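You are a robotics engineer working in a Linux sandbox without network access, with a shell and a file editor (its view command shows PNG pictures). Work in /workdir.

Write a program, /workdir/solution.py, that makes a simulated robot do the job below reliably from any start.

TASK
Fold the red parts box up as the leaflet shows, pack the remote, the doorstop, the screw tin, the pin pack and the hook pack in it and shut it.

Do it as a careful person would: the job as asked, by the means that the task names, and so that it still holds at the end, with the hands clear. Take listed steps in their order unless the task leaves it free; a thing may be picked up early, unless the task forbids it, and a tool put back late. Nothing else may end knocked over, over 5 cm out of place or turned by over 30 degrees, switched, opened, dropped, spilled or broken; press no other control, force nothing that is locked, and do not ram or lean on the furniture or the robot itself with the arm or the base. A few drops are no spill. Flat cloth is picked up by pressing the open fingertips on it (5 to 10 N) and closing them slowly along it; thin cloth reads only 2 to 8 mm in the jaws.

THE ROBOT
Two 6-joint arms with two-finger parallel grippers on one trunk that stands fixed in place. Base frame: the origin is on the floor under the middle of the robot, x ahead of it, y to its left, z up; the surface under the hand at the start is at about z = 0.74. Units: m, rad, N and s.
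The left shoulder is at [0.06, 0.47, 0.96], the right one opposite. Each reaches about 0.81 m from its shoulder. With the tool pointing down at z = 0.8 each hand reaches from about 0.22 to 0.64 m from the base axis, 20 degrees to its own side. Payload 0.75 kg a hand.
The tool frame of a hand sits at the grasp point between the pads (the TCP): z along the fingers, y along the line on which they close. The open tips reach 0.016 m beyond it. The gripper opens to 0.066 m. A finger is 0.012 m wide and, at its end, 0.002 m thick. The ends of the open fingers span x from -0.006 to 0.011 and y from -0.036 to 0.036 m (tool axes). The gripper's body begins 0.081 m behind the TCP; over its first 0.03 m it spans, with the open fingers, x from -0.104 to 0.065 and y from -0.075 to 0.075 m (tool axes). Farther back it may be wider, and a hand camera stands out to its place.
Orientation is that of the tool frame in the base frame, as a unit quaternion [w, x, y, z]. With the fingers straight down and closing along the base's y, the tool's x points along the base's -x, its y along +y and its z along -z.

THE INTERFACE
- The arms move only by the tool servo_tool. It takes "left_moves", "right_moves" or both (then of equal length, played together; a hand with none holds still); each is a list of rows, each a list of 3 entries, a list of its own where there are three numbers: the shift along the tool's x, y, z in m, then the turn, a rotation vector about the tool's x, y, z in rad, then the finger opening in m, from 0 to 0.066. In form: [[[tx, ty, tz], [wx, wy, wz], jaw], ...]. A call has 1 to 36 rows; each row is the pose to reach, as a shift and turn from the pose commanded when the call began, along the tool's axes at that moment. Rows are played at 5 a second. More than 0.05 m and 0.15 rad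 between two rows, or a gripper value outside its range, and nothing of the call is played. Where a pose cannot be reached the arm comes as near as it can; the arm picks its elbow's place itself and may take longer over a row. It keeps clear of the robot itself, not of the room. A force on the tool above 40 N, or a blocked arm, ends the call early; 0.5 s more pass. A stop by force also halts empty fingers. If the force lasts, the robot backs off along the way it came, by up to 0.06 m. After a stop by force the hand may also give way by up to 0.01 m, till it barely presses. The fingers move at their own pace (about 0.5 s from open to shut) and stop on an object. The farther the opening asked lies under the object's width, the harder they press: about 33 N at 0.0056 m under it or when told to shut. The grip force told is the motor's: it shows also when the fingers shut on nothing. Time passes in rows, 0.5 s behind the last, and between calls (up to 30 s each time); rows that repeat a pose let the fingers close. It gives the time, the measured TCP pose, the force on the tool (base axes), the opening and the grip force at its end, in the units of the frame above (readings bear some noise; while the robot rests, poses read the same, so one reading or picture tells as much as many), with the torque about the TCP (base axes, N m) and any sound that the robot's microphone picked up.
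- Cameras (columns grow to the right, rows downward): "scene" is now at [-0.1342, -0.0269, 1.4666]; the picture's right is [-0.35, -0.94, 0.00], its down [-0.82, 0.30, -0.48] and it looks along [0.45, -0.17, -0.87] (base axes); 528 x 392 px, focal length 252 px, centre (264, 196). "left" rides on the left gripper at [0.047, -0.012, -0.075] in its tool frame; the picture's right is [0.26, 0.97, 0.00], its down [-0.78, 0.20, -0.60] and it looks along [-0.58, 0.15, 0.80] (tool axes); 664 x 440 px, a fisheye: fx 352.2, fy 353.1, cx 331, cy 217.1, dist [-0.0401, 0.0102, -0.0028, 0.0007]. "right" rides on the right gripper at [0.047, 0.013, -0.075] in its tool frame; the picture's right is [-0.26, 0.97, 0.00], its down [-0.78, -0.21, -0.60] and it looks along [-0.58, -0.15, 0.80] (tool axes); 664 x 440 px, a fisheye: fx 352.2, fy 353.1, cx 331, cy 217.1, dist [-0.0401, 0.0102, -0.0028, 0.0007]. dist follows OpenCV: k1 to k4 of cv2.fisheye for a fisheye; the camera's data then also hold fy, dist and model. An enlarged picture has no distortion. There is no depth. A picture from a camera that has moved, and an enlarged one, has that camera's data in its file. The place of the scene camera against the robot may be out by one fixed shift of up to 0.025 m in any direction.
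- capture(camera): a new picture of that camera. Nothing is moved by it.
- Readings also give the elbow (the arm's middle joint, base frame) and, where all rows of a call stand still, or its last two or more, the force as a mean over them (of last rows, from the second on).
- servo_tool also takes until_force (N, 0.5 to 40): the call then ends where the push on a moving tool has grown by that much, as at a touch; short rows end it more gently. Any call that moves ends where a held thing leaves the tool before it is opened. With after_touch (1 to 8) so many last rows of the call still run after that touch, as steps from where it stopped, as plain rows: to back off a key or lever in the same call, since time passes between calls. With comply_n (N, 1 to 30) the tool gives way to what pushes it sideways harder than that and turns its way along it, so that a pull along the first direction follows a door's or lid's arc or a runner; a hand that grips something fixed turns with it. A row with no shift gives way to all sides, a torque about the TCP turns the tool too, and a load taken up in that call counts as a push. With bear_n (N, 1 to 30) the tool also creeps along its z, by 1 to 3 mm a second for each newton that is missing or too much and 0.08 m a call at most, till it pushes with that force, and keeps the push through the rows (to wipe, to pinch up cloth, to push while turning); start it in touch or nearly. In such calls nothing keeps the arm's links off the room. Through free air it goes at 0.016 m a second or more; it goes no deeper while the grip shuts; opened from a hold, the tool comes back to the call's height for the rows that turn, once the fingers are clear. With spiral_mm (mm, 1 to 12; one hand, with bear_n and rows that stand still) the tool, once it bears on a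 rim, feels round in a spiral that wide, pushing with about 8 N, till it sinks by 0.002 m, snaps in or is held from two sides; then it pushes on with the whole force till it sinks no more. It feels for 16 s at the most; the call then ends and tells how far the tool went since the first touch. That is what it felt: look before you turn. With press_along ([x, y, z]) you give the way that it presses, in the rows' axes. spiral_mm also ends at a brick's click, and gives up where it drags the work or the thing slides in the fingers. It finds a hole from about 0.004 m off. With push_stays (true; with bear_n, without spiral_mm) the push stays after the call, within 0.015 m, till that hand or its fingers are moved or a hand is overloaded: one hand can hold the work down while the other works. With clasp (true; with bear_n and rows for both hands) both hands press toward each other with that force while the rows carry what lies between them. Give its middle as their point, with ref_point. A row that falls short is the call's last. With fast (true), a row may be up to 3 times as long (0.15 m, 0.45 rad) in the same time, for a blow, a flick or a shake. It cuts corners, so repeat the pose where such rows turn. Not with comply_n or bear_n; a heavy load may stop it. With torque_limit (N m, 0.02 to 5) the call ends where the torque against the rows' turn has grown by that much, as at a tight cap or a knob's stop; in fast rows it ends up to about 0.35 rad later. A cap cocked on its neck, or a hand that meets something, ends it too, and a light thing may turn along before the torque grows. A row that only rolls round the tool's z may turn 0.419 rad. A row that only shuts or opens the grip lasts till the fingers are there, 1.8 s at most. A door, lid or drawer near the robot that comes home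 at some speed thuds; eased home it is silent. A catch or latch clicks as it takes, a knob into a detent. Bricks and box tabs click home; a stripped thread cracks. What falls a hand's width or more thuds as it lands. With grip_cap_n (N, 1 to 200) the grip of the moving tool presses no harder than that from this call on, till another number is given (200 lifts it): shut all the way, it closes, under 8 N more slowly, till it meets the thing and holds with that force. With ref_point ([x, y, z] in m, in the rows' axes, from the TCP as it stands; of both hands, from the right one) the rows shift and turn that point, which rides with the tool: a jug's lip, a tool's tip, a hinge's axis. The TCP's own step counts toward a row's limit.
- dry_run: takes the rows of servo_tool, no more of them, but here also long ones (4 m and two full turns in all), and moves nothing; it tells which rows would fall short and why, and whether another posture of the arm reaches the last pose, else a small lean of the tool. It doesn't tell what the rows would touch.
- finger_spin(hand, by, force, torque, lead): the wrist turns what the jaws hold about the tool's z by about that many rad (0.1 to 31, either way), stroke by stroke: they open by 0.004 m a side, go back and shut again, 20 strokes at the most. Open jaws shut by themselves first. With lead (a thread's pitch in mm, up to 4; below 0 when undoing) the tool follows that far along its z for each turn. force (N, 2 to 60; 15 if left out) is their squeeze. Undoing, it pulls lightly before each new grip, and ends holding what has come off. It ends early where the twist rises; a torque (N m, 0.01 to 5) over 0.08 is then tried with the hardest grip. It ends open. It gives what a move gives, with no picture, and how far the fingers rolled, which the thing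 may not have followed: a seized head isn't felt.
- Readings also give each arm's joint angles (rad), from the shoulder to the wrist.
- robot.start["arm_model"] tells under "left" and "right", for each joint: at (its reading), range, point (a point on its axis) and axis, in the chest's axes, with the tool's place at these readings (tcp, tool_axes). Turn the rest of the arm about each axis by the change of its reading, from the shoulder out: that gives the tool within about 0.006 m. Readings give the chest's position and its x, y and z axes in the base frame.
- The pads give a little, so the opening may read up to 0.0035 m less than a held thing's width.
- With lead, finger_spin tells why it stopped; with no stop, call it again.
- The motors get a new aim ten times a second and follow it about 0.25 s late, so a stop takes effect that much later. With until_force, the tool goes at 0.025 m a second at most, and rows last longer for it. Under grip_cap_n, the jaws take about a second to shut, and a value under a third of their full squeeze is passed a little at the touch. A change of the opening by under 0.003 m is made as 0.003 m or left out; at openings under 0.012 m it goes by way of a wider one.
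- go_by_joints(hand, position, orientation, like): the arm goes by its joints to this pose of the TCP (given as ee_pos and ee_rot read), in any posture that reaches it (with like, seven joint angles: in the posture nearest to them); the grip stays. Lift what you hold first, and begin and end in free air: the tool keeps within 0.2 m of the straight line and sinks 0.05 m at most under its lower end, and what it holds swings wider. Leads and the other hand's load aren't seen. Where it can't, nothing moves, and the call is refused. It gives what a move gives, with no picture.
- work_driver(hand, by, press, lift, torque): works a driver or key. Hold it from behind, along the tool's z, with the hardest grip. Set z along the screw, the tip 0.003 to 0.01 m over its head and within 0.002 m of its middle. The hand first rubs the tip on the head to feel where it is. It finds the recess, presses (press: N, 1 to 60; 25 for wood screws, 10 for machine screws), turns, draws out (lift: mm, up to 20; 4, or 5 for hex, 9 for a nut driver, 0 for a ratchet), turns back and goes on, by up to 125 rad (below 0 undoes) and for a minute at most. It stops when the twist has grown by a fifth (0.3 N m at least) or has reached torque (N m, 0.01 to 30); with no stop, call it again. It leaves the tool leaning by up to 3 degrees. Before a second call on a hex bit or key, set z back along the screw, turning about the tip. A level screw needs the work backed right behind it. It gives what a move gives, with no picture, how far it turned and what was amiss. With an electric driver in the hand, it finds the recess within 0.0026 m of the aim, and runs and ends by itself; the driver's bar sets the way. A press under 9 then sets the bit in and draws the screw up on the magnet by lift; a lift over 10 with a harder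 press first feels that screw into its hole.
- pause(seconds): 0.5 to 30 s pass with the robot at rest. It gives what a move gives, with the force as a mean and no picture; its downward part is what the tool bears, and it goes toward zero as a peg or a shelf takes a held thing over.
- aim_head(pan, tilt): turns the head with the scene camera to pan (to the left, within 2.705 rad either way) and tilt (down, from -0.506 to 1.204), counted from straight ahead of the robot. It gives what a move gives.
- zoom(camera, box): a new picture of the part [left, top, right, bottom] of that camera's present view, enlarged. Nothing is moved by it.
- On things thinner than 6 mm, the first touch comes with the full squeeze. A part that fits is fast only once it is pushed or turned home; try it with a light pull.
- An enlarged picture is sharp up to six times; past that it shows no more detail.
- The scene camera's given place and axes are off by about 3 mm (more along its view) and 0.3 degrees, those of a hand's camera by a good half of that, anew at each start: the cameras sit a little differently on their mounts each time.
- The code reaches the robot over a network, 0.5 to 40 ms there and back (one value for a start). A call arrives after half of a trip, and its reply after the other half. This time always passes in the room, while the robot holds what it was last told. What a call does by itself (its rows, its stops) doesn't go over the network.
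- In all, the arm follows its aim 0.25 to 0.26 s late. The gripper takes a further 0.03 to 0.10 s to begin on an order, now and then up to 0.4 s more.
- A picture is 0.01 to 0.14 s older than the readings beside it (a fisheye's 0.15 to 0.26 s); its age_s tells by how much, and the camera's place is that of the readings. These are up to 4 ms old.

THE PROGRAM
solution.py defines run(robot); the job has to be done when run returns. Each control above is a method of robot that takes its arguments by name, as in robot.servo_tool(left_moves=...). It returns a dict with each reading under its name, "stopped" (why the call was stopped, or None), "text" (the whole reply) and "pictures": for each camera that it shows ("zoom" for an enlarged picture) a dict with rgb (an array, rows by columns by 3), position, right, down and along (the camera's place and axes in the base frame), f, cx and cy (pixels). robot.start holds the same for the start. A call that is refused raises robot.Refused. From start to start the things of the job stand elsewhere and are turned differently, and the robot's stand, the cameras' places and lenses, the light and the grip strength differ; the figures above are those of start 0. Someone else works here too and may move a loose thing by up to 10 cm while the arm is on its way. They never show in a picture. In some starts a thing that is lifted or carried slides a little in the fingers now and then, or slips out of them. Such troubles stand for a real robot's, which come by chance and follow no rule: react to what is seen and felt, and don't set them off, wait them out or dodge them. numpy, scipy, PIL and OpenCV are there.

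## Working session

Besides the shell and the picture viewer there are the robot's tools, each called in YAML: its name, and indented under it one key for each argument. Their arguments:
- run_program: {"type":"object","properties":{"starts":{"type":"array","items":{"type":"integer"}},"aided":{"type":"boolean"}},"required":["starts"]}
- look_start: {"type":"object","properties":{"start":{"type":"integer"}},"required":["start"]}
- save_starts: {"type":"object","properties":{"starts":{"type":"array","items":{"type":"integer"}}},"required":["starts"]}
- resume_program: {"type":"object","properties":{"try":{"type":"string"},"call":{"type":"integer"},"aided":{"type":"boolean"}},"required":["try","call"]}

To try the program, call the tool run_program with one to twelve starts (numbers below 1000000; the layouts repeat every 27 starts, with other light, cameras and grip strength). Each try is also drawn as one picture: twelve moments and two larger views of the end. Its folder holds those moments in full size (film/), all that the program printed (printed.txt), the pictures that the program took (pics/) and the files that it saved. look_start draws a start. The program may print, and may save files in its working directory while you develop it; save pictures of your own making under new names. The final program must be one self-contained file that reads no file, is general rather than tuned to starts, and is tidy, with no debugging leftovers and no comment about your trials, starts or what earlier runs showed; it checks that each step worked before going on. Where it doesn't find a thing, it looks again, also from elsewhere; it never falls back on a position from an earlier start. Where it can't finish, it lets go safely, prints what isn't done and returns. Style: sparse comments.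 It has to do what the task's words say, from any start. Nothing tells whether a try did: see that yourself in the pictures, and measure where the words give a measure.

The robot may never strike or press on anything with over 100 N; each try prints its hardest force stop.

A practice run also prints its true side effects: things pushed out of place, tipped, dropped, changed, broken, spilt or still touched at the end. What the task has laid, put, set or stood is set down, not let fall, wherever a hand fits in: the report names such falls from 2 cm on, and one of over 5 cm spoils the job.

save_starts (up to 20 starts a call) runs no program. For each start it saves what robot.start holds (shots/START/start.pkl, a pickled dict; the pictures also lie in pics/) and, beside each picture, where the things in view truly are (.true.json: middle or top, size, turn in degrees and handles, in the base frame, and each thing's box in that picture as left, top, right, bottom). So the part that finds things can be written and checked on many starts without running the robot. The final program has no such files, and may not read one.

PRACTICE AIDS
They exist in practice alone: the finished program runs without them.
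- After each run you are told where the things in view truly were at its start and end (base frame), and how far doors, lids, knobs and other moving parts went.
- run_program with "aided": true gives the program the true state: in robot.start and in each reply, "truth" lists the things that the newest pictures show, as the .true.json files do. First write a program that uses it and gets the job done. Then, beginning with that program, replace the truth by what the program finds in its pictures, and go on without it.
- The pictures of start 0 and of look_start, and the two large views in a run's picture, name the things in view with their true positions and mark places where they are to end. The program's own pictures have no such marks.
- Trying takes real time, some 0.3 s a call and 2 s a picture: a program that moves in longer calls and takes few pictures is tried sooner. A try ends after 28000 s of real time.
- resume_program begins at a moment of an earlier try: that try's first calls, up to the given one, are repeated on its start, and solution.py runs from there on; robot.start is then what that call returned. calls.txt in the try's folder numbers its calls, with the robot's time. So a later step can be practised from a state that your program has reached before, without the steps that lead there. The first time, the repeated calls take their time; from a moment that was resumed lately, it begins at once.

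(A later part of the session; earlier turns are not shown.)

```bash
cd /workdir; cat src/10_geom.py src/20_arm.py
```

```text
import contextlib
import itertools
import re

import cv2
import numpy as np
from scipy import ndimage
from scipy.spatial.transform import Rotation

TABLE = 0.74
OPEN = 0.066
TIP = 0.016
GAP = 0.002
PAD_SLOPE = np.tan(np.radians(5.5))
EX, EY, EZ = np.eye(3)
inv = np.linalg.inv
norm = np.linalg.norm


class Failed(Exception):
    pass


class Stopped(Failed):
    pass


def skew(a):
    return np.array([[0, -a[2], a[1]], [a[2], 0, -a[0]], [-a[1], a[0], 0]])


def rotvec(v):
    a = norm(v)
    if a < 1e-12:
        return np.eye(3)
    k = skew(np.asarray(v) / a)
    return np.eye(3) + np.sin(a) * k + (1 - np.cos(a)) * k @ k


def logrot(R):
    return Rotation.from_matrix(R).as_rotvec()


def turn(axis, degrees):
    return rotvec(np.asarray(axis, float) * np.radians(degrees))


def pose(p=(0, 0, 0), R=np.eye(3)):
    M = np.eye(4)
    M[:3, :3] = R
    M[:3, 3] = p
    return M


def about(point, axis, degrees):
    R = turn(axis, degrees)
    return pose(point - R @ point, R)


def apply(M, X):
    return np.asarray(X) @ M[:3, :3].T + M[:3, 3]


def unit(v):
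    return np.asarray(v, float) / norm(v)


def axes(z, y):
    z = unit(z)
    y = unit(y - z * np.dot(y, z))
    return np.c_[np.cross(y, z), y, z]


def flat_pose(x, y, yaw):
    return pose([x, y, TABLE], rotvec([0, 0, yaw]))


def yaw_of(M):
    return np.arctan2(M[1, 0], M[0, 0])


def cosd(a):
    return np.cos(np.radians(a))


def sind(a):
    return np.sin(np.radians(a))


def wrap(a, period=2 * np.pi):
    return (a + period / 2) % period - period / 2


def fit(off, x, soft, steps=4):
    """Gauss-Newton on off(x) = (residuals, prior terms); residuals beyond soft count less."""
    x = np.array(x, float)
    for _ in range(steps):
        r, prior = off(x)
        both = np.r_[r, prior]
        J = np.array([np.concatenate(off(x + d)) - both for d in np.eye(len(x)) * 1e-5]).T / 1e-5
        weight = np.r_[1 / (1 + (r / soft) ** 2), np.ones(len(prior))]
        information = J.T @ (J * weight[:, None])
        x -= np.linalg.solve(information + 1e-6 * np.eye(len(x)), J.T @ (weight * both))
    return x, off(x)[0], information


DOWN = axes(-EZ, EY)


class View:
    """A picture with its camera."""

    def __init__(self, pic):
        self.rgb = pic['rgb']
        U, _, V = np.linalg.svd(np.c_[pic['right'], pic['down'], pic['along']])
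        self.M = pose(pic['position'], U @ V)
        self.f = np.array([pic['f'], pic.get('fy', pic['f'])])
        self.c = np.array([pic['cx'], pic['cy']])
        self.k = pic['dist'] if pic.get('model') == 'fisheye' else None
        f = self.rgb.astype(np.float32)
        self.lum = f.mean(2)
        self.red = cv2.GaussianBlur(f[..., 0] - (f[..., 1] + f[..., 2]) / 2, (0, 0), 0.7)
        f = cv2.GaussianBlur(f, (0, 0), 0.6)
        self.tint = (f[..., 0] - f[..., 1]) / (f[..., 0] + f[..., 1] + 15)
        dark = (self.tint < 0.2) & (f[..., 0] < 0.55 * np.percentile(f[..., 0], 75))
        self.dark = ndimage.maximum_filter(ndimage.minimum_filter(dark, 5), 11).astype(np.float32)

    def bend(self, t):
        k, t2 = self.k, t * t
        return t * (1 + t2 * (k[0] + t2 * (k[1] + t2 * (k[2] + t2 * k[3]))))

    def project(self, X, M=None):
        M = self.M if M is None else M
        d = (X - M[:3, 3]) @ M[:3, :3]
        if self.k is None:
            s = 1 / np.maximum(d[..., 2], 1e-3)
        else:
            r = np.maximum(np.hypot(d[..., 0], d[..., 1]), 1e-9)
            s = self.bend(np.minimum(np.arctan2(r, d[..., 2]), 1.6)) / r
        return d[..., :2] * s[..., None] * self.f + self.c

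    def rays(self, uv):
        m = (np.asarray(uv, float) - self.c) / self.f
        r = np.maximum(norm(m, axis=-1, keepdims=True), 1e-9)
        t = np.arctan(r) if self.k is None else r
        for _ in range(0 if self.k is None else 6):
            t = t + r - self.bend(t)
        return np.concatenate([m / r * np.sin(t), np.cos(t)], -1) @ self.M[:3, :3].T

    def on_plane(self, uv, z):
        d = self.rays(uv)
        return self.M[:3, 3] + d * (z - self.M[2, 3]) / d[..., 2:]

    def holds(self, uv, margin=0):
        h, w = self.lum.shape
        return (uv[..., 0] > margin) & (uv[..., 0] < w - margin) & (uv[..., 1] > margin) & (uv[..., 1] < h - margin)

    def warp(self, X):
        uv = self.project(X).astype(np.float32)
        return cv2.remap(self.rgb, uv[..., 0] - 0.5, uv[..., 1] - 0.5, cv2.INTER_LINEAR), self.holds(uv, 1)


def sample(image, uv):
    return ndimage.map_coordinates(image, [uv[..., 1] - 0.5, uv[..., 0] - 0.5], order=1, mode='nearest')


JOINTS = [0, 1, 3, 4, 5, 6]
STRAIGHT, WRIST_STRAIGHT = 0.3, 0.15
BODY_FRONT = 0.232
STIFFNESS = np.array([50, 265, 227, 60, 70, 20])
NO_PUSH = np.zeros(6)
# Joint offsets, tool shift and turn, base shift and turn, sag under gravity.
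ERROR_SPREAD = np.array([.02, .015, .015, .04, .04, .03] + [.003] * 3 + [.015] * 3 + [.01] * 3 + [.006] * 3
                        + [.03, .03, .12, .12])


def finger_outline():
    """Points on the outline of the open fingers, with the way along it and the way out."""
    rows = []
    for side in (-1, 1):
        for back in np.arange(0.002, 0.023, 0.002):
            y = side * (0.0325 + back * PAD_SLOPE)
            rows.append([[-0.0005 - 0.35 * back, y, TIP - back], [0.35, -side * PAD_SLOPE, 1], -EX])
            rows.append([[0.009 + 0.32 * back, y, TIP - back], [-0.32, -side * PAD_SLOPE, 1], EX])
        rows += [[[x, side * 0.0326, 0.015], EX, EZ] for x in np.arange(0, 0.007, 0.001)]
    return np.array(rows).transpose(1, 0, 2)


def across_edge(view, M, X, along, out):
    """Pixels of edge points and their outward normals in the picture."""
    uv = view.project(X, M)
    d = view.project(X + 1e-3 * along, M) - uv
    n = np.c_[d[:, 1], -d[:, 0]] / (norm(d, axis=1)[:, None] + 1e-9)
    return uv, n * np.sign(((view.project(X + 1e-3 * out, M) - uv) * n).sum(1))[:, None]


def mount_error(view):
    """How far a hand's camera sits from its given place, from the open fingers in its picture."""
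    X, along, out = finger_outline()
    lum, shift = cv2.GaussianBlur(view.lum, (0, 0), 0.7), np.zeros(3)
    for reach in (16, 10, 6, 4, 3):
        uv, n = across_edge(view, pose(shift) @ view.mount, X, along, out)
        s = np.arange(-reach - 1, reach + 1.1, 0.25)
        line = sample(lum, uv[:, None] + s[None, :, None] * n[:, None])
        rise = line[:, 8:] - line[:, :-8]
        contrast = rise / (line[:, :-8] + 30)
        rise[abs(np.arange(rise.shape[1]) - contrast.argmax(1)[:, None]) > 6] = 0
        found, good = uv + s[rise.argmax(1) + 4, None] * n, contrast.max(1) > 0.25
        shift, left, _ = fit(lambda x: (((view.project(X, pose(x) @ view.mount) - found) * n).sum(1)[good], x / 0.001),
                             shift, reach / 5, 2)
    return shift if (abs(left) < 0.8).sum() > 0.7 * len(X) else None


class Arm:
    """Kinematics of one arm, with the errors of its readings and the lag of its soft joints."""

    def __init__(self, name, start):
        m = start['arm_model'][name]
        chest = np.array(start['chest position'])
        self.name = name
        self.at = np.array(m['at'])[JOINTS]
        self.points = np.array(m['point'])[JOINTS] + chest
        self.axes = np.array([unit(m['axis'][j]) for j in JOINTS])
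        self.limits = np.array(m['range'])[JOINTS]
        self.cross = [(skew(a), skew(a) @ skew(a)) for a in self.axes]
        U, _, V = np.linalg.svd(np.array(m['tool_axes']).T)
        self.home = pose(np.array(m['tcp']) + chest, U @ V)
        self.error = np.zeros(len(ERROR_SPREAD))
        self.lag = np.array([[0, .0022], [.045, .012], [.026, .008], [.03, .003], [.035, .003], [0, .003]])
        self.lag_notes = []
        self.mount_errors = []
        self.slide = np.zeros(6)
        self.trim = np.zeros(6)
        self.read(start)
        self.jaw = min(max(self.width, 0), OPEN)
        self.restart()

    def read(self, reply):
        self.q = np.array(reply[self.name + '_joint angles'])[JOINTS]
        w, x, y, z = reply[self.name + '_ee_rot']
        self.reading = pose(reply[self.name + '_ee_pos'], Rotation.from_quat([x, y, z, w]).as_matrix())
        M, J, _, _ = self.chain(self.q)
        off = np.r_[self.reading[:3, 3] - M[:3, 3], 0.1 * logrot(self.reading[:3, :3] @ M[:3, :3].T)]
        J[3:] *= 0.1
        self.q = self.q + np.linalg.solve(J.T @ J + 0.03 * np.eye(6), J.T @ off)
        self.width = reply[self.name + '_grip_width']
        self.squeeze = reply[self.name + '_finger_force']
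        self.force = np.array(reply[self.name + '_ft_force'])
        self.torque = np.array(reply[self.name + '_wrist_torque'])

    def restart(self):
        self.command = self.aim(self.q, np.zeros(6))
        self.q_goal = self.q.copy()
        self.goal = self.where()
        self.push = NO_PUSH

    def chain(self, q):
        R, p = np.eye(3), np.zeros(3)
        A, P = np.empty((6, 3)), np.empty((6, 3))
        for j, d in enumerate(q - self.at):
            A[j], P[j] = R @ self.axes[j], R @ self.points[j] + p
            R = R @ (np.eye(3) + np.sin(d) * self.cross[j][0] + (1 - np.cos(d)) * self.cross[j][1])
            p = P[j] - R @ self.points[j]
        M = pose(p, R) @ self.home
        return M, np.r_[np.cross(A, M[:3, 3] - P).T, A.T], A, P

    def levers(self, q):
        M, _, A, P = self.chain(q)
        d = M[:3, 3] - 0.12 * M[:3, 2] - P
        d[1] = 0.7 * d[1] + 0.6 * (P[2] - P[1])
        return (A[:, 1] * d[:, 0] - A[:, 0] * d[:, 1]) * [0, 1, 1, 1, 1, 0]

    def true_pose(self, q, error=None, levers=None):
        e = self.error if error is None else error
        levers = self.levers(q) if levers is None else levers
        M = self.chain(q + e[:6] + np.r_[0, e[18:], 0] * levers)[0] @ pose(e[6:9], rotvec(e[9:12]))
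        R = rotvec(e[15:18])
        return pose(e[12:15] + self.points[1] - R @ self.points[1], R) @ M

    def where(self):
        return self.true_pose(self.q)

    def camera(self, view):
        return pose(np.median(self.mount_errors or [np.zeros(3)], axis=0)) @ view.mount

    def solve(self, M, q):
        """Joint readings at which the tool truly is at M, and by how much that falls short."""
        for _ in range(40):
            F = self.true_pose(q)
            off = np.r_[M[:3, 3] - F[:3, 3], 0.3 * logrot(M[:3, :3] @ F[:3, :3].T)]
            miss = norm(off)
            if miss < 5e-5:
                break
            J = self.chain(q + self.error[:6])[1]
            J[3:] *= 0.3
            step = np.linalg.solve(J.T @ J + (1e-6 + 0.02 * miss ** 2) * np.eye(6), J.T @ off)
            q = np.clip(q + step * min(1, 0.4 / abs(step).max()), self.limits[:, 0], self.limits[:, 1])
        return q, miss

    def posture(self, way):
        """Joints in which to begin a way of poses, and its ease: below zero where it cannot be followed."""
        d = way[0][:3, 3] - self.points[0]
        q = np.array([np.arctan2(d[1], d[0]) * self.axes[0, 2], 0.6, 1.5, 0, 1, 0])
        R = self.chain(q)[0][:3, :3].T @ way[0][:3, :3]
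        q[5] = np.arctan2(R[1, 0] - R[0, 1], R[0, 0] + R[1, 1]) * np.sign(self.axes[5] @ self.home[:3, 2])
        first, ease = None, 1
        for M in way[:1] + [M for A, B in zip(way, way[1:]) for M in between(A, B, 0.04, 0.2)]:
            q, miss = self.solve(M, q)
            first = q if first is None else first
            room = np.minimum(q - self.limits[:, 0], self.limits[:, 1] - q).min()
            tips = apply(self.chain(q)[0], [[0, y, TIP] for y in (-OPEN / 2, OPEN / 2)])
            if tips[:, 2].min() < TABLE + 0.03:
                room = min(room, 20 * (tips[:, 0].min() - BODY_FRONT))
            ease = min(ease, room, q[2] - STRAIGHT, abs(q[4]) - WRIST_STRAIGHT) if miss < 0.001 else min(ease, -0.1 - miss)
            if ease < -0.1:
                break
        return first, ease

    def aim(self, q, slide, push=NO_PUSH):
        """The command that brings the joints to q while the tool pushes with a force and a torque."""
        bent = self.chain(q)[1].T @ push / STIFFNESS
        return self.chain(q - self.lag[:, 0] * self.levers(q) + self.lag[:, 1] * slide + self.trim + bent)[0]

    def note_lag(self):
        """Refit gravity sag and friction from where a free move came to rest."""
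        X = np.c_[self.levers(self.q_goal), -self.slide]
        self.lag_notes.append((X, self.q - self.q_goal - self.trim + (X * self.lag).sum(1), self.lag.copy()))
        X, y, lags = map(np.array, zip(*self.lag_notes))
        weight = 0.004 / np.array([0.015, 0.003])
        for j in range(6):
            A = np.r_[X[:, j], np.diag(weight)]
            self.lag[j] = np.linalg.lstsq(A, np.r_[y[:, j], weight * lags[0, j]], rcond=None)[0]


def between(A, B, step, twist, least=1):
    d = logrot(A[:3, :3].T @ B[:3, :3])
    n = max(1, int(np.ceil(max(norm(B[:3, 3] - A[:3, 3]) / step, norm(d) / twist, least) - 1e-6)))
    return [pose(A[:3, 3] + (B[:3, 3] - A[:3, 3]) * k / n, A[:3, :3] @ rotvec(d * k / n)) for k in range(1, n + 1)]


class Rig:
    """The robot, moved in true poses."""

    def __init__(self, robot):
        self.robot = robot
        self.left, self.right = self.arms = [Arm(name, robot.start) for name in ('left', 'right')]
        self.scene_shift = np.eye(4)
        self.clicks = 0

    def ask(self, call, **arguments):
        try:
            reply = getattr(self.robot, call)(**arguments)
        except self.robot.Refused as why:
            raise Stopped(str(why))
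        self.reply, self.clock = reply, reply['clock']  # dbg
        self.clicks += str(reply.get('heard')).count('click')
        for arm in self.arms:
            arm.read(reply)
        return reply

    def travel(self, arm, M, q):
        """Free move by the joints to M, in the posture nearest to q."""
        q, miss = arm.solve(M, q)
        if miss > 0.002:
            raise Stopped('a pose is out of reach')
        arm.slide, arm.trim = np.clip((q - arm.q) / 0.02, -1, 1), np.zeros(6)
        aim = arm.aim(q, arm.slide)
        x, y, z, w = Rotation.from_matrix(aim[:3, :3]).as_quat()
        why = self.ask('go_by_joints', hand=arm.name, position=aim[:3, 3].tolist(), orientation=[w, x, y, z],
                       like=np.insert(q, 2, 0).tolist())['stopped']
        arm.command, arm.goal, arm.q_goal, arm.push = aim, M, q, NO_PUSH
        if why:
            self.give_up(why)

    def give_up(self, why):
        for arm in self.arms:
            arm.restart()
        raise Stopped(why)

    def plan(self, arm, way, step, twist):
        rows, A, jaw, q, slide, push = [], arm.goal, arm.jaw, arm.q_goal, arm.slide, arm.push
        for item in way:
            B, to_jaw, to_push = (*item, NO_PUSH)[:3] if isinstance(item, tuple) else (item, jaw, NO_PUSH)
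            line = between(A, B, step, twist, norm(to_push[:3] - push[:3]) / 7)
            for k, M in enumerate(line):
                q_next, miss = arm.solve(M, q)
                if miss > 0.004:
                    raise Stopped('a pose is out of reach')
                slide = np.clip(slide * 0.985 + (q_next - q) / 0.003, -1, 1)
                q, t = q_next, (k + 1) / len(line)
                now = push + (to_push - push) * t
                rows.append((arm.aim(q, slide, now), np.clip(jaw + (to_jaw - jaw) * t, 0, OPEN), M, q, slide, now))
            A, jaw, push = B, to_jaw, to_push
        return rows

    def play(self, plans, carrying=False, **options):
        """Send the planned rows. Card that slides out of the fingers stops a call; the rest is then sent again."""
        while any(plans.values()):
            moves = {}
            for arm, rows in plans.items():
                steps = [(inv(arm.command) @ row[0], row[1]) for row in rows[:36]]
                moves[arm.name + '_moves'] = [[S[:3, 3].tolist(), logrot(S[:3, :3]).tolist(), float(jaw)] for S, jaw in steps]
            why = self.ask('servo_tool', **moves, **options)['stopped']
            for arm, rows in plans.items():
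                arm.command, arm.jaw, arm.goal, arm.q_goal, arm.slide, arm.push = rows[:36][-1]
            if not why:
                plans = {arm: rows[36:] for arm, rows in plans.items()}
            elif carrying or 'left the tool' not in why:
                self.give_up(why)
            else:
                for arm in self.arms:
                    arm.command = arm.aim(arm.q, np.zeros(6))
                    if arm not in plans and arm.push.any():
                        self.move(arm, [(arm.goal, arm.jaw, arm.push)] * 2)
                k = int(re.search(r'row (\d+)', why).group(1)) - 1
                n = max(len(between(arm.command, rows[k][0], 0.015, 0.08)) for arm, rows in plans.items())
                plans = {arm: [(M, *rows[k][1:]) for M in between(arm.command, rows[k][0], 1, 1, n)] + rows[k + 1:]
                         for arm, rows in plans.items()}

    def move(self, arm, way, step=0.015, twist=0.08, **options):
        """Lead the tool through poses or (pose, opening, push) tuples."""
        self.play({arm: self.plan(arm, way, step, twist)}, **options)

    def move_both(self, left_way, right_way):
        """Lead both tools through ways of equal length, one row a step."""
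        self.play({arm: self.plan(arm, way, 1, 1) for arm, way in zip(self.arms, (left_way, right_way))})

    def pause(self, seconds):
        self.ask('pause', seconds=seconds)

    def settle(self, arm, within=0.001, tries=3):
        """In free air: trim the aim until the tool rests at its goal."""
        for _ in range(tries):
            if norm(apply(arm.where(), EZ * TIP) - apply(arm.goal, EZ * TIP)) < within:
                return
            off = arm.q_goal - arm.q
            arm.trim = np.clip(arm.trim + 0.8 * off, -0.02, 0.02)
            arm.slide = np.clip(arm.slide + off / 0.003, -1, 1)
            self.move(arm, [arm.goal])

    def hand_view(self, arm):
        view = View(self.robot.capture(camera=arm.name)['pictures'][arm.name])
        view.arm, view.q = arm, arm.q.copy()
        view.mount = inv(arm.chain(arm.q)[0]) @ view.M
        if arm.width > OPEN - 0.0005 and len(arm.mount_errors) < 9:
            arm.mount_errors += [e for e in [mount_error(view)] if e is not None]
        view.M = arm.where() @ arm.camera(view)
        return view

    def aim_head(self, X):
        d = X - self.robot.start['pictures']['scene']['position']
        self.ask('aim_head', pan=float(np.arctan2(d[1], d[0])), tilt=float(np.arctan2(-d[2], norm(d[:2]))))
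        return self.scene_view()

    def scene_view(self):
        self.wide = View(self.robot.capture(camera='scene')['pictures']['scene'])
        self.wide.M = self.scene_shift @ self.wide.M
        self.wide.given = inv(self.scene_shift) @ self.wide.M
        return self.wide

    def zoom(self, X, margin=4):
        """Enlarged scene picture that holds the points X."""
        uv = self.wide.project(np.asarray(X), self.scene_shift @ self.wide.given)
        h, w = self.wide.lum.shape
        half = min(max(np.max(np.ptp(uv, axis=0) / [w, h]) / 2 + margin / w, 1 / 12), 0.5) * np.array([w, h])
        middle = np.clip((uv.min(0) + uv.max(0)) / 2, half, [w, h] - half)
        reply = self.robot.zoom(camera='scene', box=[int(round(v)) for v in (*(middle - half), *(middle + half))])
        self.last = reply  # dbg
        view = View(reply['pictures']['zoom'])
        view.arm, view.given = None, view.M
        view.M = self.scene_shift @ view.M
        return view
```

```bash
cd /workdir; cat src/30_blank.py src/35_survey.py src/40_box.py src/42_track.py
```

```text
# The blank's frame: origin under the middle of its floor, y toward the front wall, z up.
CARD = 0.003
SIDE, FRONT, WALL = 0.1015, 0.0915, 0.0532
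EAR_HINGE, EAR_END, RIM, INNER, INNER_END = 0.0882, 0.1485, 0.1446, 0.1515, 0.2027
WING, WING_END, FLAP, FLAP_END = 0.0963, 0.1421, 0.318, 0.3633
HALF_OUTLINE = [(0.038, INNER_END), (0.039, 0.2057), (0.072, 0.2057), (0.073, INNER_END), (0.096, INNER_END),
                (0.099, 0.147), (0.1025, RIM), (0.105, 0.1483), (0.1425, 0.1483), (0.1527, 0.129), (0.1527, 0.089),
                (0.1547, 0.089), (0.1547, -0.089), (0.1527, -0.089), (0.1527, -0.129), (0.1427, -0.1486),
                (0.105, -0.1486), (0.0975, -RIM), (0.0965, -0.151), (0.1052, -0.1544), (0.1153, -0.1604),
                (0.1253, -0.1713), (0.1341, -0.185), (WING_END, -0.201), (WING_END, -0.2944), (0.0975, -0.312),
                (0.0975, -0.319), (0.0924, -0.319), (0.0804, -FLAP_END)]
OUTLINE = np.array(HALF_OUTLINE + [(-x, y) for x, y in HALF_OUTLINE[::-1]])


def edge_points(corners, step=0.004):
    """Points along a clockwise polygon, with their outward normals."""
    points, normals = [], []
    for a, b in zip(corners, np.roll(corners, -1, 0)):
        length = norm(b - a)
        if length > 0.012:
            d = (b - a) / length
            for t in np.linspace(0.003, length - 0.003, int(length / step)):
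                points.append([*(a + d * t), CARD])
                normals.append([-d[1], d[0], 0])
    return np.array(points), np.array(normals)


EDGE, EDGE_OUT = edge_points(OUTLINE)


def find_edges(view, M, X, out, reach):
    """Where the card's edge shows near the points X, for a camera at M: indices, pixels, normals."""
    uv, n = across_edge(view, M, X, np.cross(out, EZ), out)
    s = np.arange(-reach - 1, reach + 1.1, 0.5)
    red = sample(view.red, uv[:, None] + s[None, :, None] * n[:, None])
    drop = red[:, :-4] - red[:, 4:]
    k, i = drop[:, 1:-1].argmax(1) + 1, np.arange(len(uv))
    a, b, c = drop[i, k - 1], drop[i, k], drop[i, k + 1]
    found = uv + (s[k + 2] + np.clip(0.25 * (a - c) / np.minimum(a - 2 * b + c, -1e-6), -0.5, 0.5))[:, None] * n
    inside = sample(view.red, found - 4 * n)
    good = ((b > 0.3 * inside) & (inside > 30) & view.holds(found, 8) & ((X - M[:3, 3]) @ M[:3, 2] > 0.02)
            & (sample(view.lum, found + 6 * n) > 0.6 * sample(view.lum, found - 4 * n)))
    return i[good], found[good], n[good]


def fit_camera(view, B):
    """The camera's pose in the frame of the flat blank, which is near B, and the fit's information."""
    M = inv(B) @ view.M
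    for reach in (40, 28, 18, 10, 6, 4):
        i, found, n = find_edges(view, M, EDGE, EDGE_OUT, reach)
        if len(i) < 50:
            return None

        def off(x):
            uv = view.project(EDGE[i], M @ pose(x[:3], rotvec(x[3:])))
            return ((uv - found) * n).sum(1), np.r_[x[:3] * 20, x[3:] * 2] * reach
        x, left, information = fit(off, np.zeros(6), max(reach / 6, 0.5))
        M = M @ pose(x[:3], rotvec(x[3:]))
    close = abs(left) < 1
    return (M, information) if close.mean() > 0.7 and close.sum() > 50 else None


def is_red(rgb):
    r, g, b = np.moveaxis(rgb.astype(np.float32), -1, 0)
    return (r > 1.55 * g + 4) & (r > 1.5 * b + 4) & (g - b < 0.2 * (r - b) + 4)


def table_grid(cell, z=TABLE, x=(0.05, 0.9), y=(-0.85, 0.6)):
    xs, ys = np.meshgrid(np.arange(*x, cell), np.arange(*y, cell), indexing='ij')
    return np.stack([xs, ys, np.full(xs.shape, z)], -1)


def search_blank(view):
    """Best match of the flat blank's outline with the red on the table."""
    cell, half = 0.005, 80
    grid = table_grid(cell)
    rgb, seen = view.warp(grid)
    red = is_red(rgb) & seen
    hidden = ~seen | (rgb.max(-1) < 0.5 * np.median(rgb[red][:, 0]) if red.any() else False)
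    score = np.where(red, 1, np.where(hidden, 0, -1)).astype(np.float32)
    best = (-1,)
    for yaw in np.radians(np.arange(0, 360, 2)):
        shape = np.zeros((2 * half + 1,) * 2, np.uint8)
        corners = OUTLINE @ rotvec([0, 0, yaw])[:2, :2].T / cell + half
        cv2.fillPoly(shape, [np.round(corners[:, ::-1] * 8).astype(np.int32)], 1, shift=3)
        match = cv2.filter2D(score, -1, shape.astype(np.float32), borderType=cv2.BORDER_CONSTANT) / shape.sum()
        i, j = np.unravel_index(match.argmax(), match.shape)
        best = max(best, (match[i, j], *grid[i, j, :2], wrap(yaw)))
    return flat_pose(*best[1:])


def twist_between(A, B):
    D = inv(A) @ B
    return np.r_[D[:3, 3], logrot(D[:3, :3])]


def calibrate(rig, sightings, B):
    """Fit the arms' errors and the blank's pose to the camera poses seen from the flat blank."""
    n = len(ERROR_SPREAD)
    floor = np.diag([0.0005] * 3 + [0.002] * 3) ** 2
    notes = [(rig.arms.index(v.arm), v, v.arm.levers(v.q), M, np.linalg.cholesky(inv(inv(H + np.eye(6)) + floor)).T)
             for v, M, H in sightings]

    def off(x):
        blank = flat_pose(*x[-3:])
        parts = [W @ twist_between(blank @ M, v.arm.true_pose(v.q, x[k * n:k * n + n], levers) @ v.arm.camera(v))
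                 for k, v, levers, M, W in notes]
        return np.concatenate(parts), x[:2 * n] / np.tile(ERROR_SPREAD, 2)
    x = np.r_[rig.left.error, rig.right.error, B[:2, 3], yaw_of(B)]
    x = fit(off, fit(off, x, 30, 2)[0], 3, 2)[0]
    for k, arm in enumerate(rig.arms):
        arm.error = x[k * n:k * n + n]
        arm.goal = arm.true_pose(arm.q_goal)
    return flat_pose(*x[-3:])


PARKED = {'left': (0.22, 0.42, 1.08), 'right': (0.3, -0.62, 1.08)}


def leaning(arm, p, tilt, spin=0, side=0):
    """The hand at p, tilted away from its shoulder; without spin its camera looks the same way."""
    out = unit((p - arm.points[0]) * [1, 1, 0])
    across = np.cross(EZ, out)
    return turn(out, side) @ turn(across, -tilt) @ turn(EZ, spin) @ axes(-EZ, across)


def park(rig, arm):
    M = pose(PARKED[arm.name], DOWN)
    if norm(arm.goal - M) > 0.01:
        rig.travel(arm, M, arm.posture([M])[0])


def viewpoints(arm, B):
    """Varied poses from which a hand's camera sees the flat blank."""
    if arm.name == 'right':
        places = [(-.08, -.08, .24, 0, -40, 0), (-.02, -.16, .18, -15, 50, 0), (0, 0, .17, 0, 135, 0),
                  (0, -.03, .18, -15, 70, -20), (-.03, -.25, .16, -20, 10, 15), (-.06, 0, .16, 10, -35, 25),
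                  (0, .02, .16, 15, -115, 15), (0, -.1, .15, 25, -85, -10), (-.05, -.1, .18, -15, -40, -20)]
    else:
        places = [(-.05, .2, .17, 0, 0, 0), (-.07, .09, .14, 40, 90, 0), (.05, .16, .15, 35, -90, 0),
                  (-.02, .1, .17, 30, 150, 0), (.08, .38, .2, 15, -35, 0), (-.1, .33, .17, -10, 25, 0),
                  (0, .25, .19, 10, 0, 25), (0, .22, .18, 10, -45, -20)]
    for x, y, height, tilt, spin, side in places:
        p = apply(B, [x, y, height])
        p[0] = np.clip(p[0], 0.28, 0.46)
        out = (p - arm.points[0]) * [1, 1, 0]
        p -= unit(out) * max(norm(out) - 0.55 - 0.2 * sind(tilt), 0)
        yield pose(p, leaning(arm, p, tilt, spin, side))


def find_blank(rig):
    """The flat blank's pose by the scene camera's given place, and that camera's pose in the blank's frame."""
    for y in (-0.12, -0.25, 0, -0.12):
        B = search_blank(rig.aim_head(np.array([0.42, y, TABLE])))
        view = rig.zoom(apply(B, EDGE), 10)
        found = fit_camera(view, B)
        if found:
            return B, found[0], view.given
    raise Failed('the flat box is not to be seen')


def sight_blank(rig, arm, B):
    """The hand camera's poses in the blank's frame, at varied postures of the arm."""
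    for M in viewpoints(arm, B):
        q, ease = arm.posture([M])
        if ease > 0:
            with contextlib.suppress(Stopped):
                rig.travel(arm, M, q)
                arm.note_lag()
                rig.move(arm, [arm.goal])
                view = rig.hand_view(arm)
                found = fit_camera(view, B)
                if found:
                    yield view, *found
    park(rig, arm)


def survey(rig):
    """Find the flat blank and, by looking at it, calibrate both arms and the scene camera."""
    for arm in rig.arms:
        park(rig, arm)
    for _ in range(3):
        B, before, _ = find_blank(rig)
        sightings = []
        for arm in rig.arms[::-1]:
            seen = list(sight_blank(rig, arm, B))
            _, after, given = find_blank(rig)
            if len(seen) < 4 or norm(apply(inv(after), EDGE) - apply(inv(before), EDGE), axis=1).max() > 0.006:
                print('survey again', len(seen), norm(apply(inv(after), EDGE) - apply(inv(before), EDGE), axis=1).max())  # dbg
                break
            sightings += seen
            B = calibrate(rig, sightings, B)
            print('B', B[:2, 3], np.degrees(yaw_of(B)), len(sightings), norm(apply(inv(after), EDGE) - apply(inv(before), EDGE), axis=1).max(), np.round(arm.error * 1000))  # dbg
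        else:
            rig.scene_shift = B @ after @ inv(given)
            return Box(B)
    raise Failed('the hands do not see the flat box lying still')


def mirrored(points):
    return points + [(-x, y) for x, y in points[::-1]]


def panel_table():
    """name: parent, a point of its crease, the way from there to its free edge, its corners; all as it lies flat."""
    table = {
        'floor': (None, (0, 0), (0, 1), mirrored([(SIDE, FRONT), (SIDE, -FRONT)])),
        'front': ('floor', (0, FRONT), (0, 1), mirrored([(0.1025, RIM), (0.1025, FRONT)])),
        'top': ('front', (0, RIM), (0, 1), mirrored([(0.099, INNER), (0.099, RIM)])),
        'inner': ('top', (0, INNER), (0, 1), mirrored(HALF_OUTLINE[:5] + [(0.099, INNER)])),
        'back': ('floor', (0, -FRONT), (0, -1), mirrored([(0.1025, -FRONT), (0.1025, -RIM)])),
        'lid': ('back', (0, -RIM), (0, -1), mirrored([(0.0975, -RIM), (0.0975, -FLAP)])),
        'flap': ('lid', (0, -FLAP), (0, -1), mirrored([(0.0924, -FLAP), (0.0804, -FLAP_END)]))}
    ear = [(0.105, EAR_HINGE), (0.105, EAR_END), (0.1425, EAR_END), (0.1527, 0.129), (0.1527, EAR_HINGE)]
    side = [(SIDE, 0.089), (SIDE + WALL, 0.089), (SIDE + WALL, -0.089), (SIDE, -0.089)]
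    wing = HALF_OUTLINE[18:26]
    for name, s in (('near', -1), ('far', 1)):
        table[name] = ('floor', (s * SIDE, 0), (s, 0), [(s * x, y) for x, y in side][::s])
        table[name + ' wing'] = ('lid', (s * WING, -0.248), (s, 0), [(s * x, y) for x, y in wing][::s])
        for end, e in (('front', 1), ('back', -1)):
            table[f'{name} {end} ear'] = (name, (s * 0.128, e * EAR_HINGE), (0, e),
                                          [(s * x, e * y) for x, y in ear][::s * e])
    return {name: (parent, np.array([*at, CARD / 2]), np.array([*out, 0.]), np.array(corners))
            for name, (parent, at, out, corners) in table.items()}


PANELS = panel_table()


class Box:
    """Pose of the floor and angles of the creases, in degrees."""

    def __init__(self, B):
        self.B = B
        self.angle = dict.fromkeys(PANELS, 0.)
        self.fixed = set()

    def but(self, B, angles):
        other = Box(B)
        other.angle, other.fixed = {**self.angle, **angles}, self.fixed
        return other

    def frames(self):
        frames = {None: self.B}
        for name, (parent, at, out, _) in PANELS.items():
            frames[name] = frames[parent] @ about(at, np.cross(out, EZ), self.angle[name])
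        return frames

    def crease(self, name):
        """Frame on a crease: x along it, y toward the unfolded panel, z off the parent's inner face."""
        parent, at, out, _ = PANELS[name]
        return self.frames()[parent] @ pose(at, np.c_[np.cross(out, EZ), out, EZ])


NAMES = list(PANELS)
CHART_CORNER = np.array([-0.2, -0.4])


def chart_panels():
    """Which panel lies at each square millimetre of the flat blank."""
    chart = np.full((400, 650), 255, np.uint8)
    for k, name in enumerate(NAMES):
        corners = (PANELS[name][3] - CHART_CORNER)[:, ::-1] * 8000 - 4
        cv2.fillPoly(chart, [np.round(corners).astype(np.int32)], k, shift=3)
    return chart


CHART = chart_panels()


def panel_at(xy):
    i = np.clip(np.nan_to_num((xy - CHART_CORNER) * 1000), 0, np.array(CHART.shape) - 1).astype(int)
    return CHART[i[..., 0], i[..., 1]]


def panel_edges():
    """Points round every panel but the floor: place, way out, panel, and whether the edge is cut or a crease."""
    parts = []
    for k, name in list(enumerate(NAMES))[1:]:
        X, out = edge_points(PANELS[name][3])
        kin = [j for j, other in enumerate(NAMES) if other == PANELS[name][0] or PANELS[other][0] == name]
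        parts.append((X, out, np.full(len(X), k), ~np.isin(panel_at((X + 0.002 * out)[:, :2]), kin)))
    return map(np.concatenate, zip(*parts))


RIM_AT, RIM_OUT, RIM_PANEL, RIM_CUT = panel_edges()


def family(name):
    return [name] + [kin for child in NAMES if PANELS[child][0] == name for kin in family(child)]


def placed_edges(box, eye, i):
    """The edge points i on the faces that the eye sees: place, way along, way out."""
    frames = box.frames()
    F = np.array([frames[name] for name in NAMES])[RIM_PANEL[i]]
    X = (F[:, :3, :3] @ RIM_AT[i, :, None])[..., 0] + F[:, :3, 3]
    out, normal = (F[:, :3, :3] @ RIM_OUT[i, :, None])[..., 0], F[:, :3, 2]
    behind = ((eye - X) * normal).sum(1, keepdims=True) < 0
    return X - CARD * normal * behind, np.cross(out, normal), out


def card_along(box, eye, X):
    """For each panel, how far past the points X the rays from the eye meet it."""
    frames, reach = box.frames(), norm(X - eye, axis=1)
    past = np.full((len(NAMES), len(X)), np.inf)
    for k, name in enumerate(NAMES):
        back = inv(frames[name])
        e, d = apply(back, eye), (X - eye) @ back[:3, :3].T
        t = (CARD / 2 - e[2]) / (d[:, 2] + 1e-12)
        past[k] = np.where(panel_at(e[:2] + t[:, None] * d[:, :2]) == k, (t - 1) * reach, np.inf)
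    return past


def red_edges(box, eye, names):
    """The edge points of these panels at which the eye sees the red end."""
    i = np.flatnonzero(np.isin(RIM_PANEL, [NAMES.index(name) for name in names]))
    X, along, out = placed_edges(box, eye, i)
    ray = (X - eye) / norm(X - eye, axis=1, keepdims=True)
    aside = np.cross(along, ray)
    aside *= np.sign((aside * out).sum(1, keepdims=True)) / (norm(aside, axis=1, keepdims=True) + 1e-9)
    inner, outer = np.split(card_along(box, eye, np.r_[X - 0.004 * out, X + 0.004 * aside]), 2, axis=1)
    inner[RIM_PANEL[i], np.arange(len(i))] = np.inf
    shows_cut = RIM_CUT[i] & ((out * ray).sum(1) < -0.35) & (outer.min(0) > 0.008)
    return i[(inner.min(0) > 0) & (np.isinf(outer.min(0)) | shows_cut)]


def tint_drop(view, uv, n, reach):
    """How much the red falls off across edges, at steps of half a pixel along their normals."""
    s = np.arange(-reach - 1.5, reach + 1.6, 0.5)
    tint = sample(view.tint, uv[:, None] + s[None, :, None] * n[:, None])
    return s[3:-3], (tint[:, :-6] - tint[:, 6:]) * (tint[:, :-6] > 0.25)


def edge_support(view, box, names):
    """For each red edge point that should be in sight, how clearly it shows."""
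    eye = view.M[:3, 3]
    uv, n = across_edge(view, view.M, *placed_edges(box, eye, red_edges(box, eye, names)))
    support = np.clip(tint_drop(view, uv, n, 1)[1].max(1) / 0.2, 0, 1)
    return support[view.holds(uv, 4) & ((sample(view.dark, uv) < 0.5) | (support > 0.5))]


def moved(B, x):
    return flat_pose(*(B[:2, 3] + x[:2]), yaw_of(B) + x[2])


def search_box(view, box, names):
    """Move the box to where these panels' edges match the picture best."""
    eye = view.M[:3, 3]
    i = red_edges(box, eye, names)
    X, along, out = placed_edges(box, eye, i[::len(i) // 200 + 1])
    n, local, start = across_edge(view, view.M, X, along, out)[1], apply(inv(box.B), X), box.B[:2, 3]
    for span, step, twists in ((0.12, 0.01, np.arange(-30, 31, 3)), (0.015, 0.003, np.arange(-4, 4.1, 1))):
        blur = 0.6 * step * view.f[0] / norm(box.B[:3, 3] - eye)
        slopes = np.dstack(np.gradient(cv2.GaussianBlur(np.clip(view.tint, 0.2, 0.4), (0, 0), blur))[::-1])
        slopes = np.pad(slopes, ((1, 1), (1, 1), (0, 0)))
        shifts = np.mgrid[-span:span + 1e-6:step, -span:span + 1e-6:step, :1].reshape(3, -1).T
        scores = []
        for twist in np.radians(twists):
            uv = view.project(apply(moved(box.B, [0, 0, twist]), local) + shifts[:, None])
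            u, v = np.moveaxis(np.clip(uv + 1, 0, np.array(slopes.shape[1::-1]) - 1).astype(int), -1, 0)
            scores.append(-(slopes[v, u] * n).sum((1, 2)) * (1 - norm(box.B[:2, 3] + shifts[:, :2] - start, axis=1)))
        a, b = np.unravel_index(np.argmax(scores), np.shape(scores))
        box.B = moved(box.B, [*shifts[b, :2], np.radians(twists[a])])


def refine_box(view, box, names, free, reaches):
    """Fit the box's pose and the free creases' angles to the edges of these panels."""
    eye = view.M[:3, 3]
    for reach in reaches:
        i = red_edges(box, eye, names)
        uv, n = across_edge(view, view.M, *placed_edges(box, eye, i))
        s, drop = tint_drop(view, uv, n, reach)
        near = np.clip(drop, 0, None) ** 4 * (abs(s - s[(drop - 0.01 * abs(s)).argmax(1), None]) < 1.6)
        good = (drop.max(1) > 0.1) & view.holds(uv, 4)
        found = (uv + n * (near @ s / (near.sum(1) + 1e-12))[:, None])[good]

        def changed(x):
            return box.but(moved(box.B, x), {name: box.angle[name] + 100 * d for name, d in zip(free, x[3:])})

        def off(x):
            return ((view.project(placed_edges(changed(x), eye, i[good])[0]) - found) * n[good]).sum(1), np.r_[15 * x[:3], 60 * x[3:]]
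        best = changed(fit(off, np.zeros(3 + len(free)), 0.2 * reach + 0.3, 2)[0])
        box.B, box.angle = best.B, best.angle


def read_box(view, box, unknown):
    """Update the box from a picture; unknown gives the range of the creases that have been worked on.
    Returns the share of its edges that show where they should."""
    if box.angle['back'] + box.angle['lid'] > 75 or 'lid' in unknown:
        view.tint[ndimage.binary_fill_holes(view.tint > 0.3) & ndimage.binary_dilation(view.tint < 0.3, iterations=2)
                  & ndimage.binary_erosion(ndimage.binary_fill_holes(view.tint > 0.3), iterations=2)] = 0.5
    unsure = {kin for name in unknown for kin in family(name)}
    known = [name for name in NAMES if name not in unsure]
    free = [name for name in NAMES if abs(box.angle[name]) > 15 and name not in box.fixed]
    search_box(view, box, known)
    refine_box(view, box, known, [name for name in free if name in known], (5, 3))
    if unknown:
        ranges = [np.arange(least, most + 1., 6 if name == 'back' and 'lid' in unknown else 2) for name, (least, most) in unknown.items()]
        states = [box.but(box.B, dict(zip(unknown, angles))) for angles in itertools.product(*ranges)]
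        scores = np.array([(edge_support(view, state, unsure) - 0.35).sum() for state in states])
        # A panel seen face on looks alike over a wide range; the expected angle then decides.
        for name in set(unknown) & {'far', 'far wing'}:
            scores = np.minimum(scores, 0.93 * scores.max()) - [0.001 * abs(state.angle[name] - box.angle[name]) for state in states]
        box.angle = states[scores.argmax()].angle
    refine_box(view, box, NAMES, sorted({*free, *unknown}), (3, 2))
    box.angle.update({name: np.clip(box.angle[name], *limits) for name, limits in unknown.items()})
    support = edge_support(view, box, NAMES)
    return support.sum() / max(len(support), 150)


def locate(rig, box, unknown={}, held=()):
    """Look where the box is now, and how the creases in unknown stand; those in held have not changed."""
    for margin in (0.03, 0.14):
        states = [box.but(box.B, dict(zip(unknown, angles))) for angles in itertools.product(*(np.linspace(*r, 4) for r in unknown.values()))]
        X = np.concatenate([placed_edges(state, box.B[:3, 3], np.arange(0, len(RIM_AT), 9))[0] for state in states])
        view = rig.zoom(np.concatenate([X + step for step in ring(margin, 0, 4)]))
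        found = box.but(box.B, {})
        found.fixed = box.fixed | set(held)
        note(rig, found, unknown)  # dbg
        share = read_box(view, found, unknown)
        print('   locate', round(share, 2), astr(found), '| T', tstr(rig.last))  # dbg
        if share > 0.7:
            box.B, box.angle = found.B, found.angle
            return
    raise Stopped('the box is not to be seen')
```

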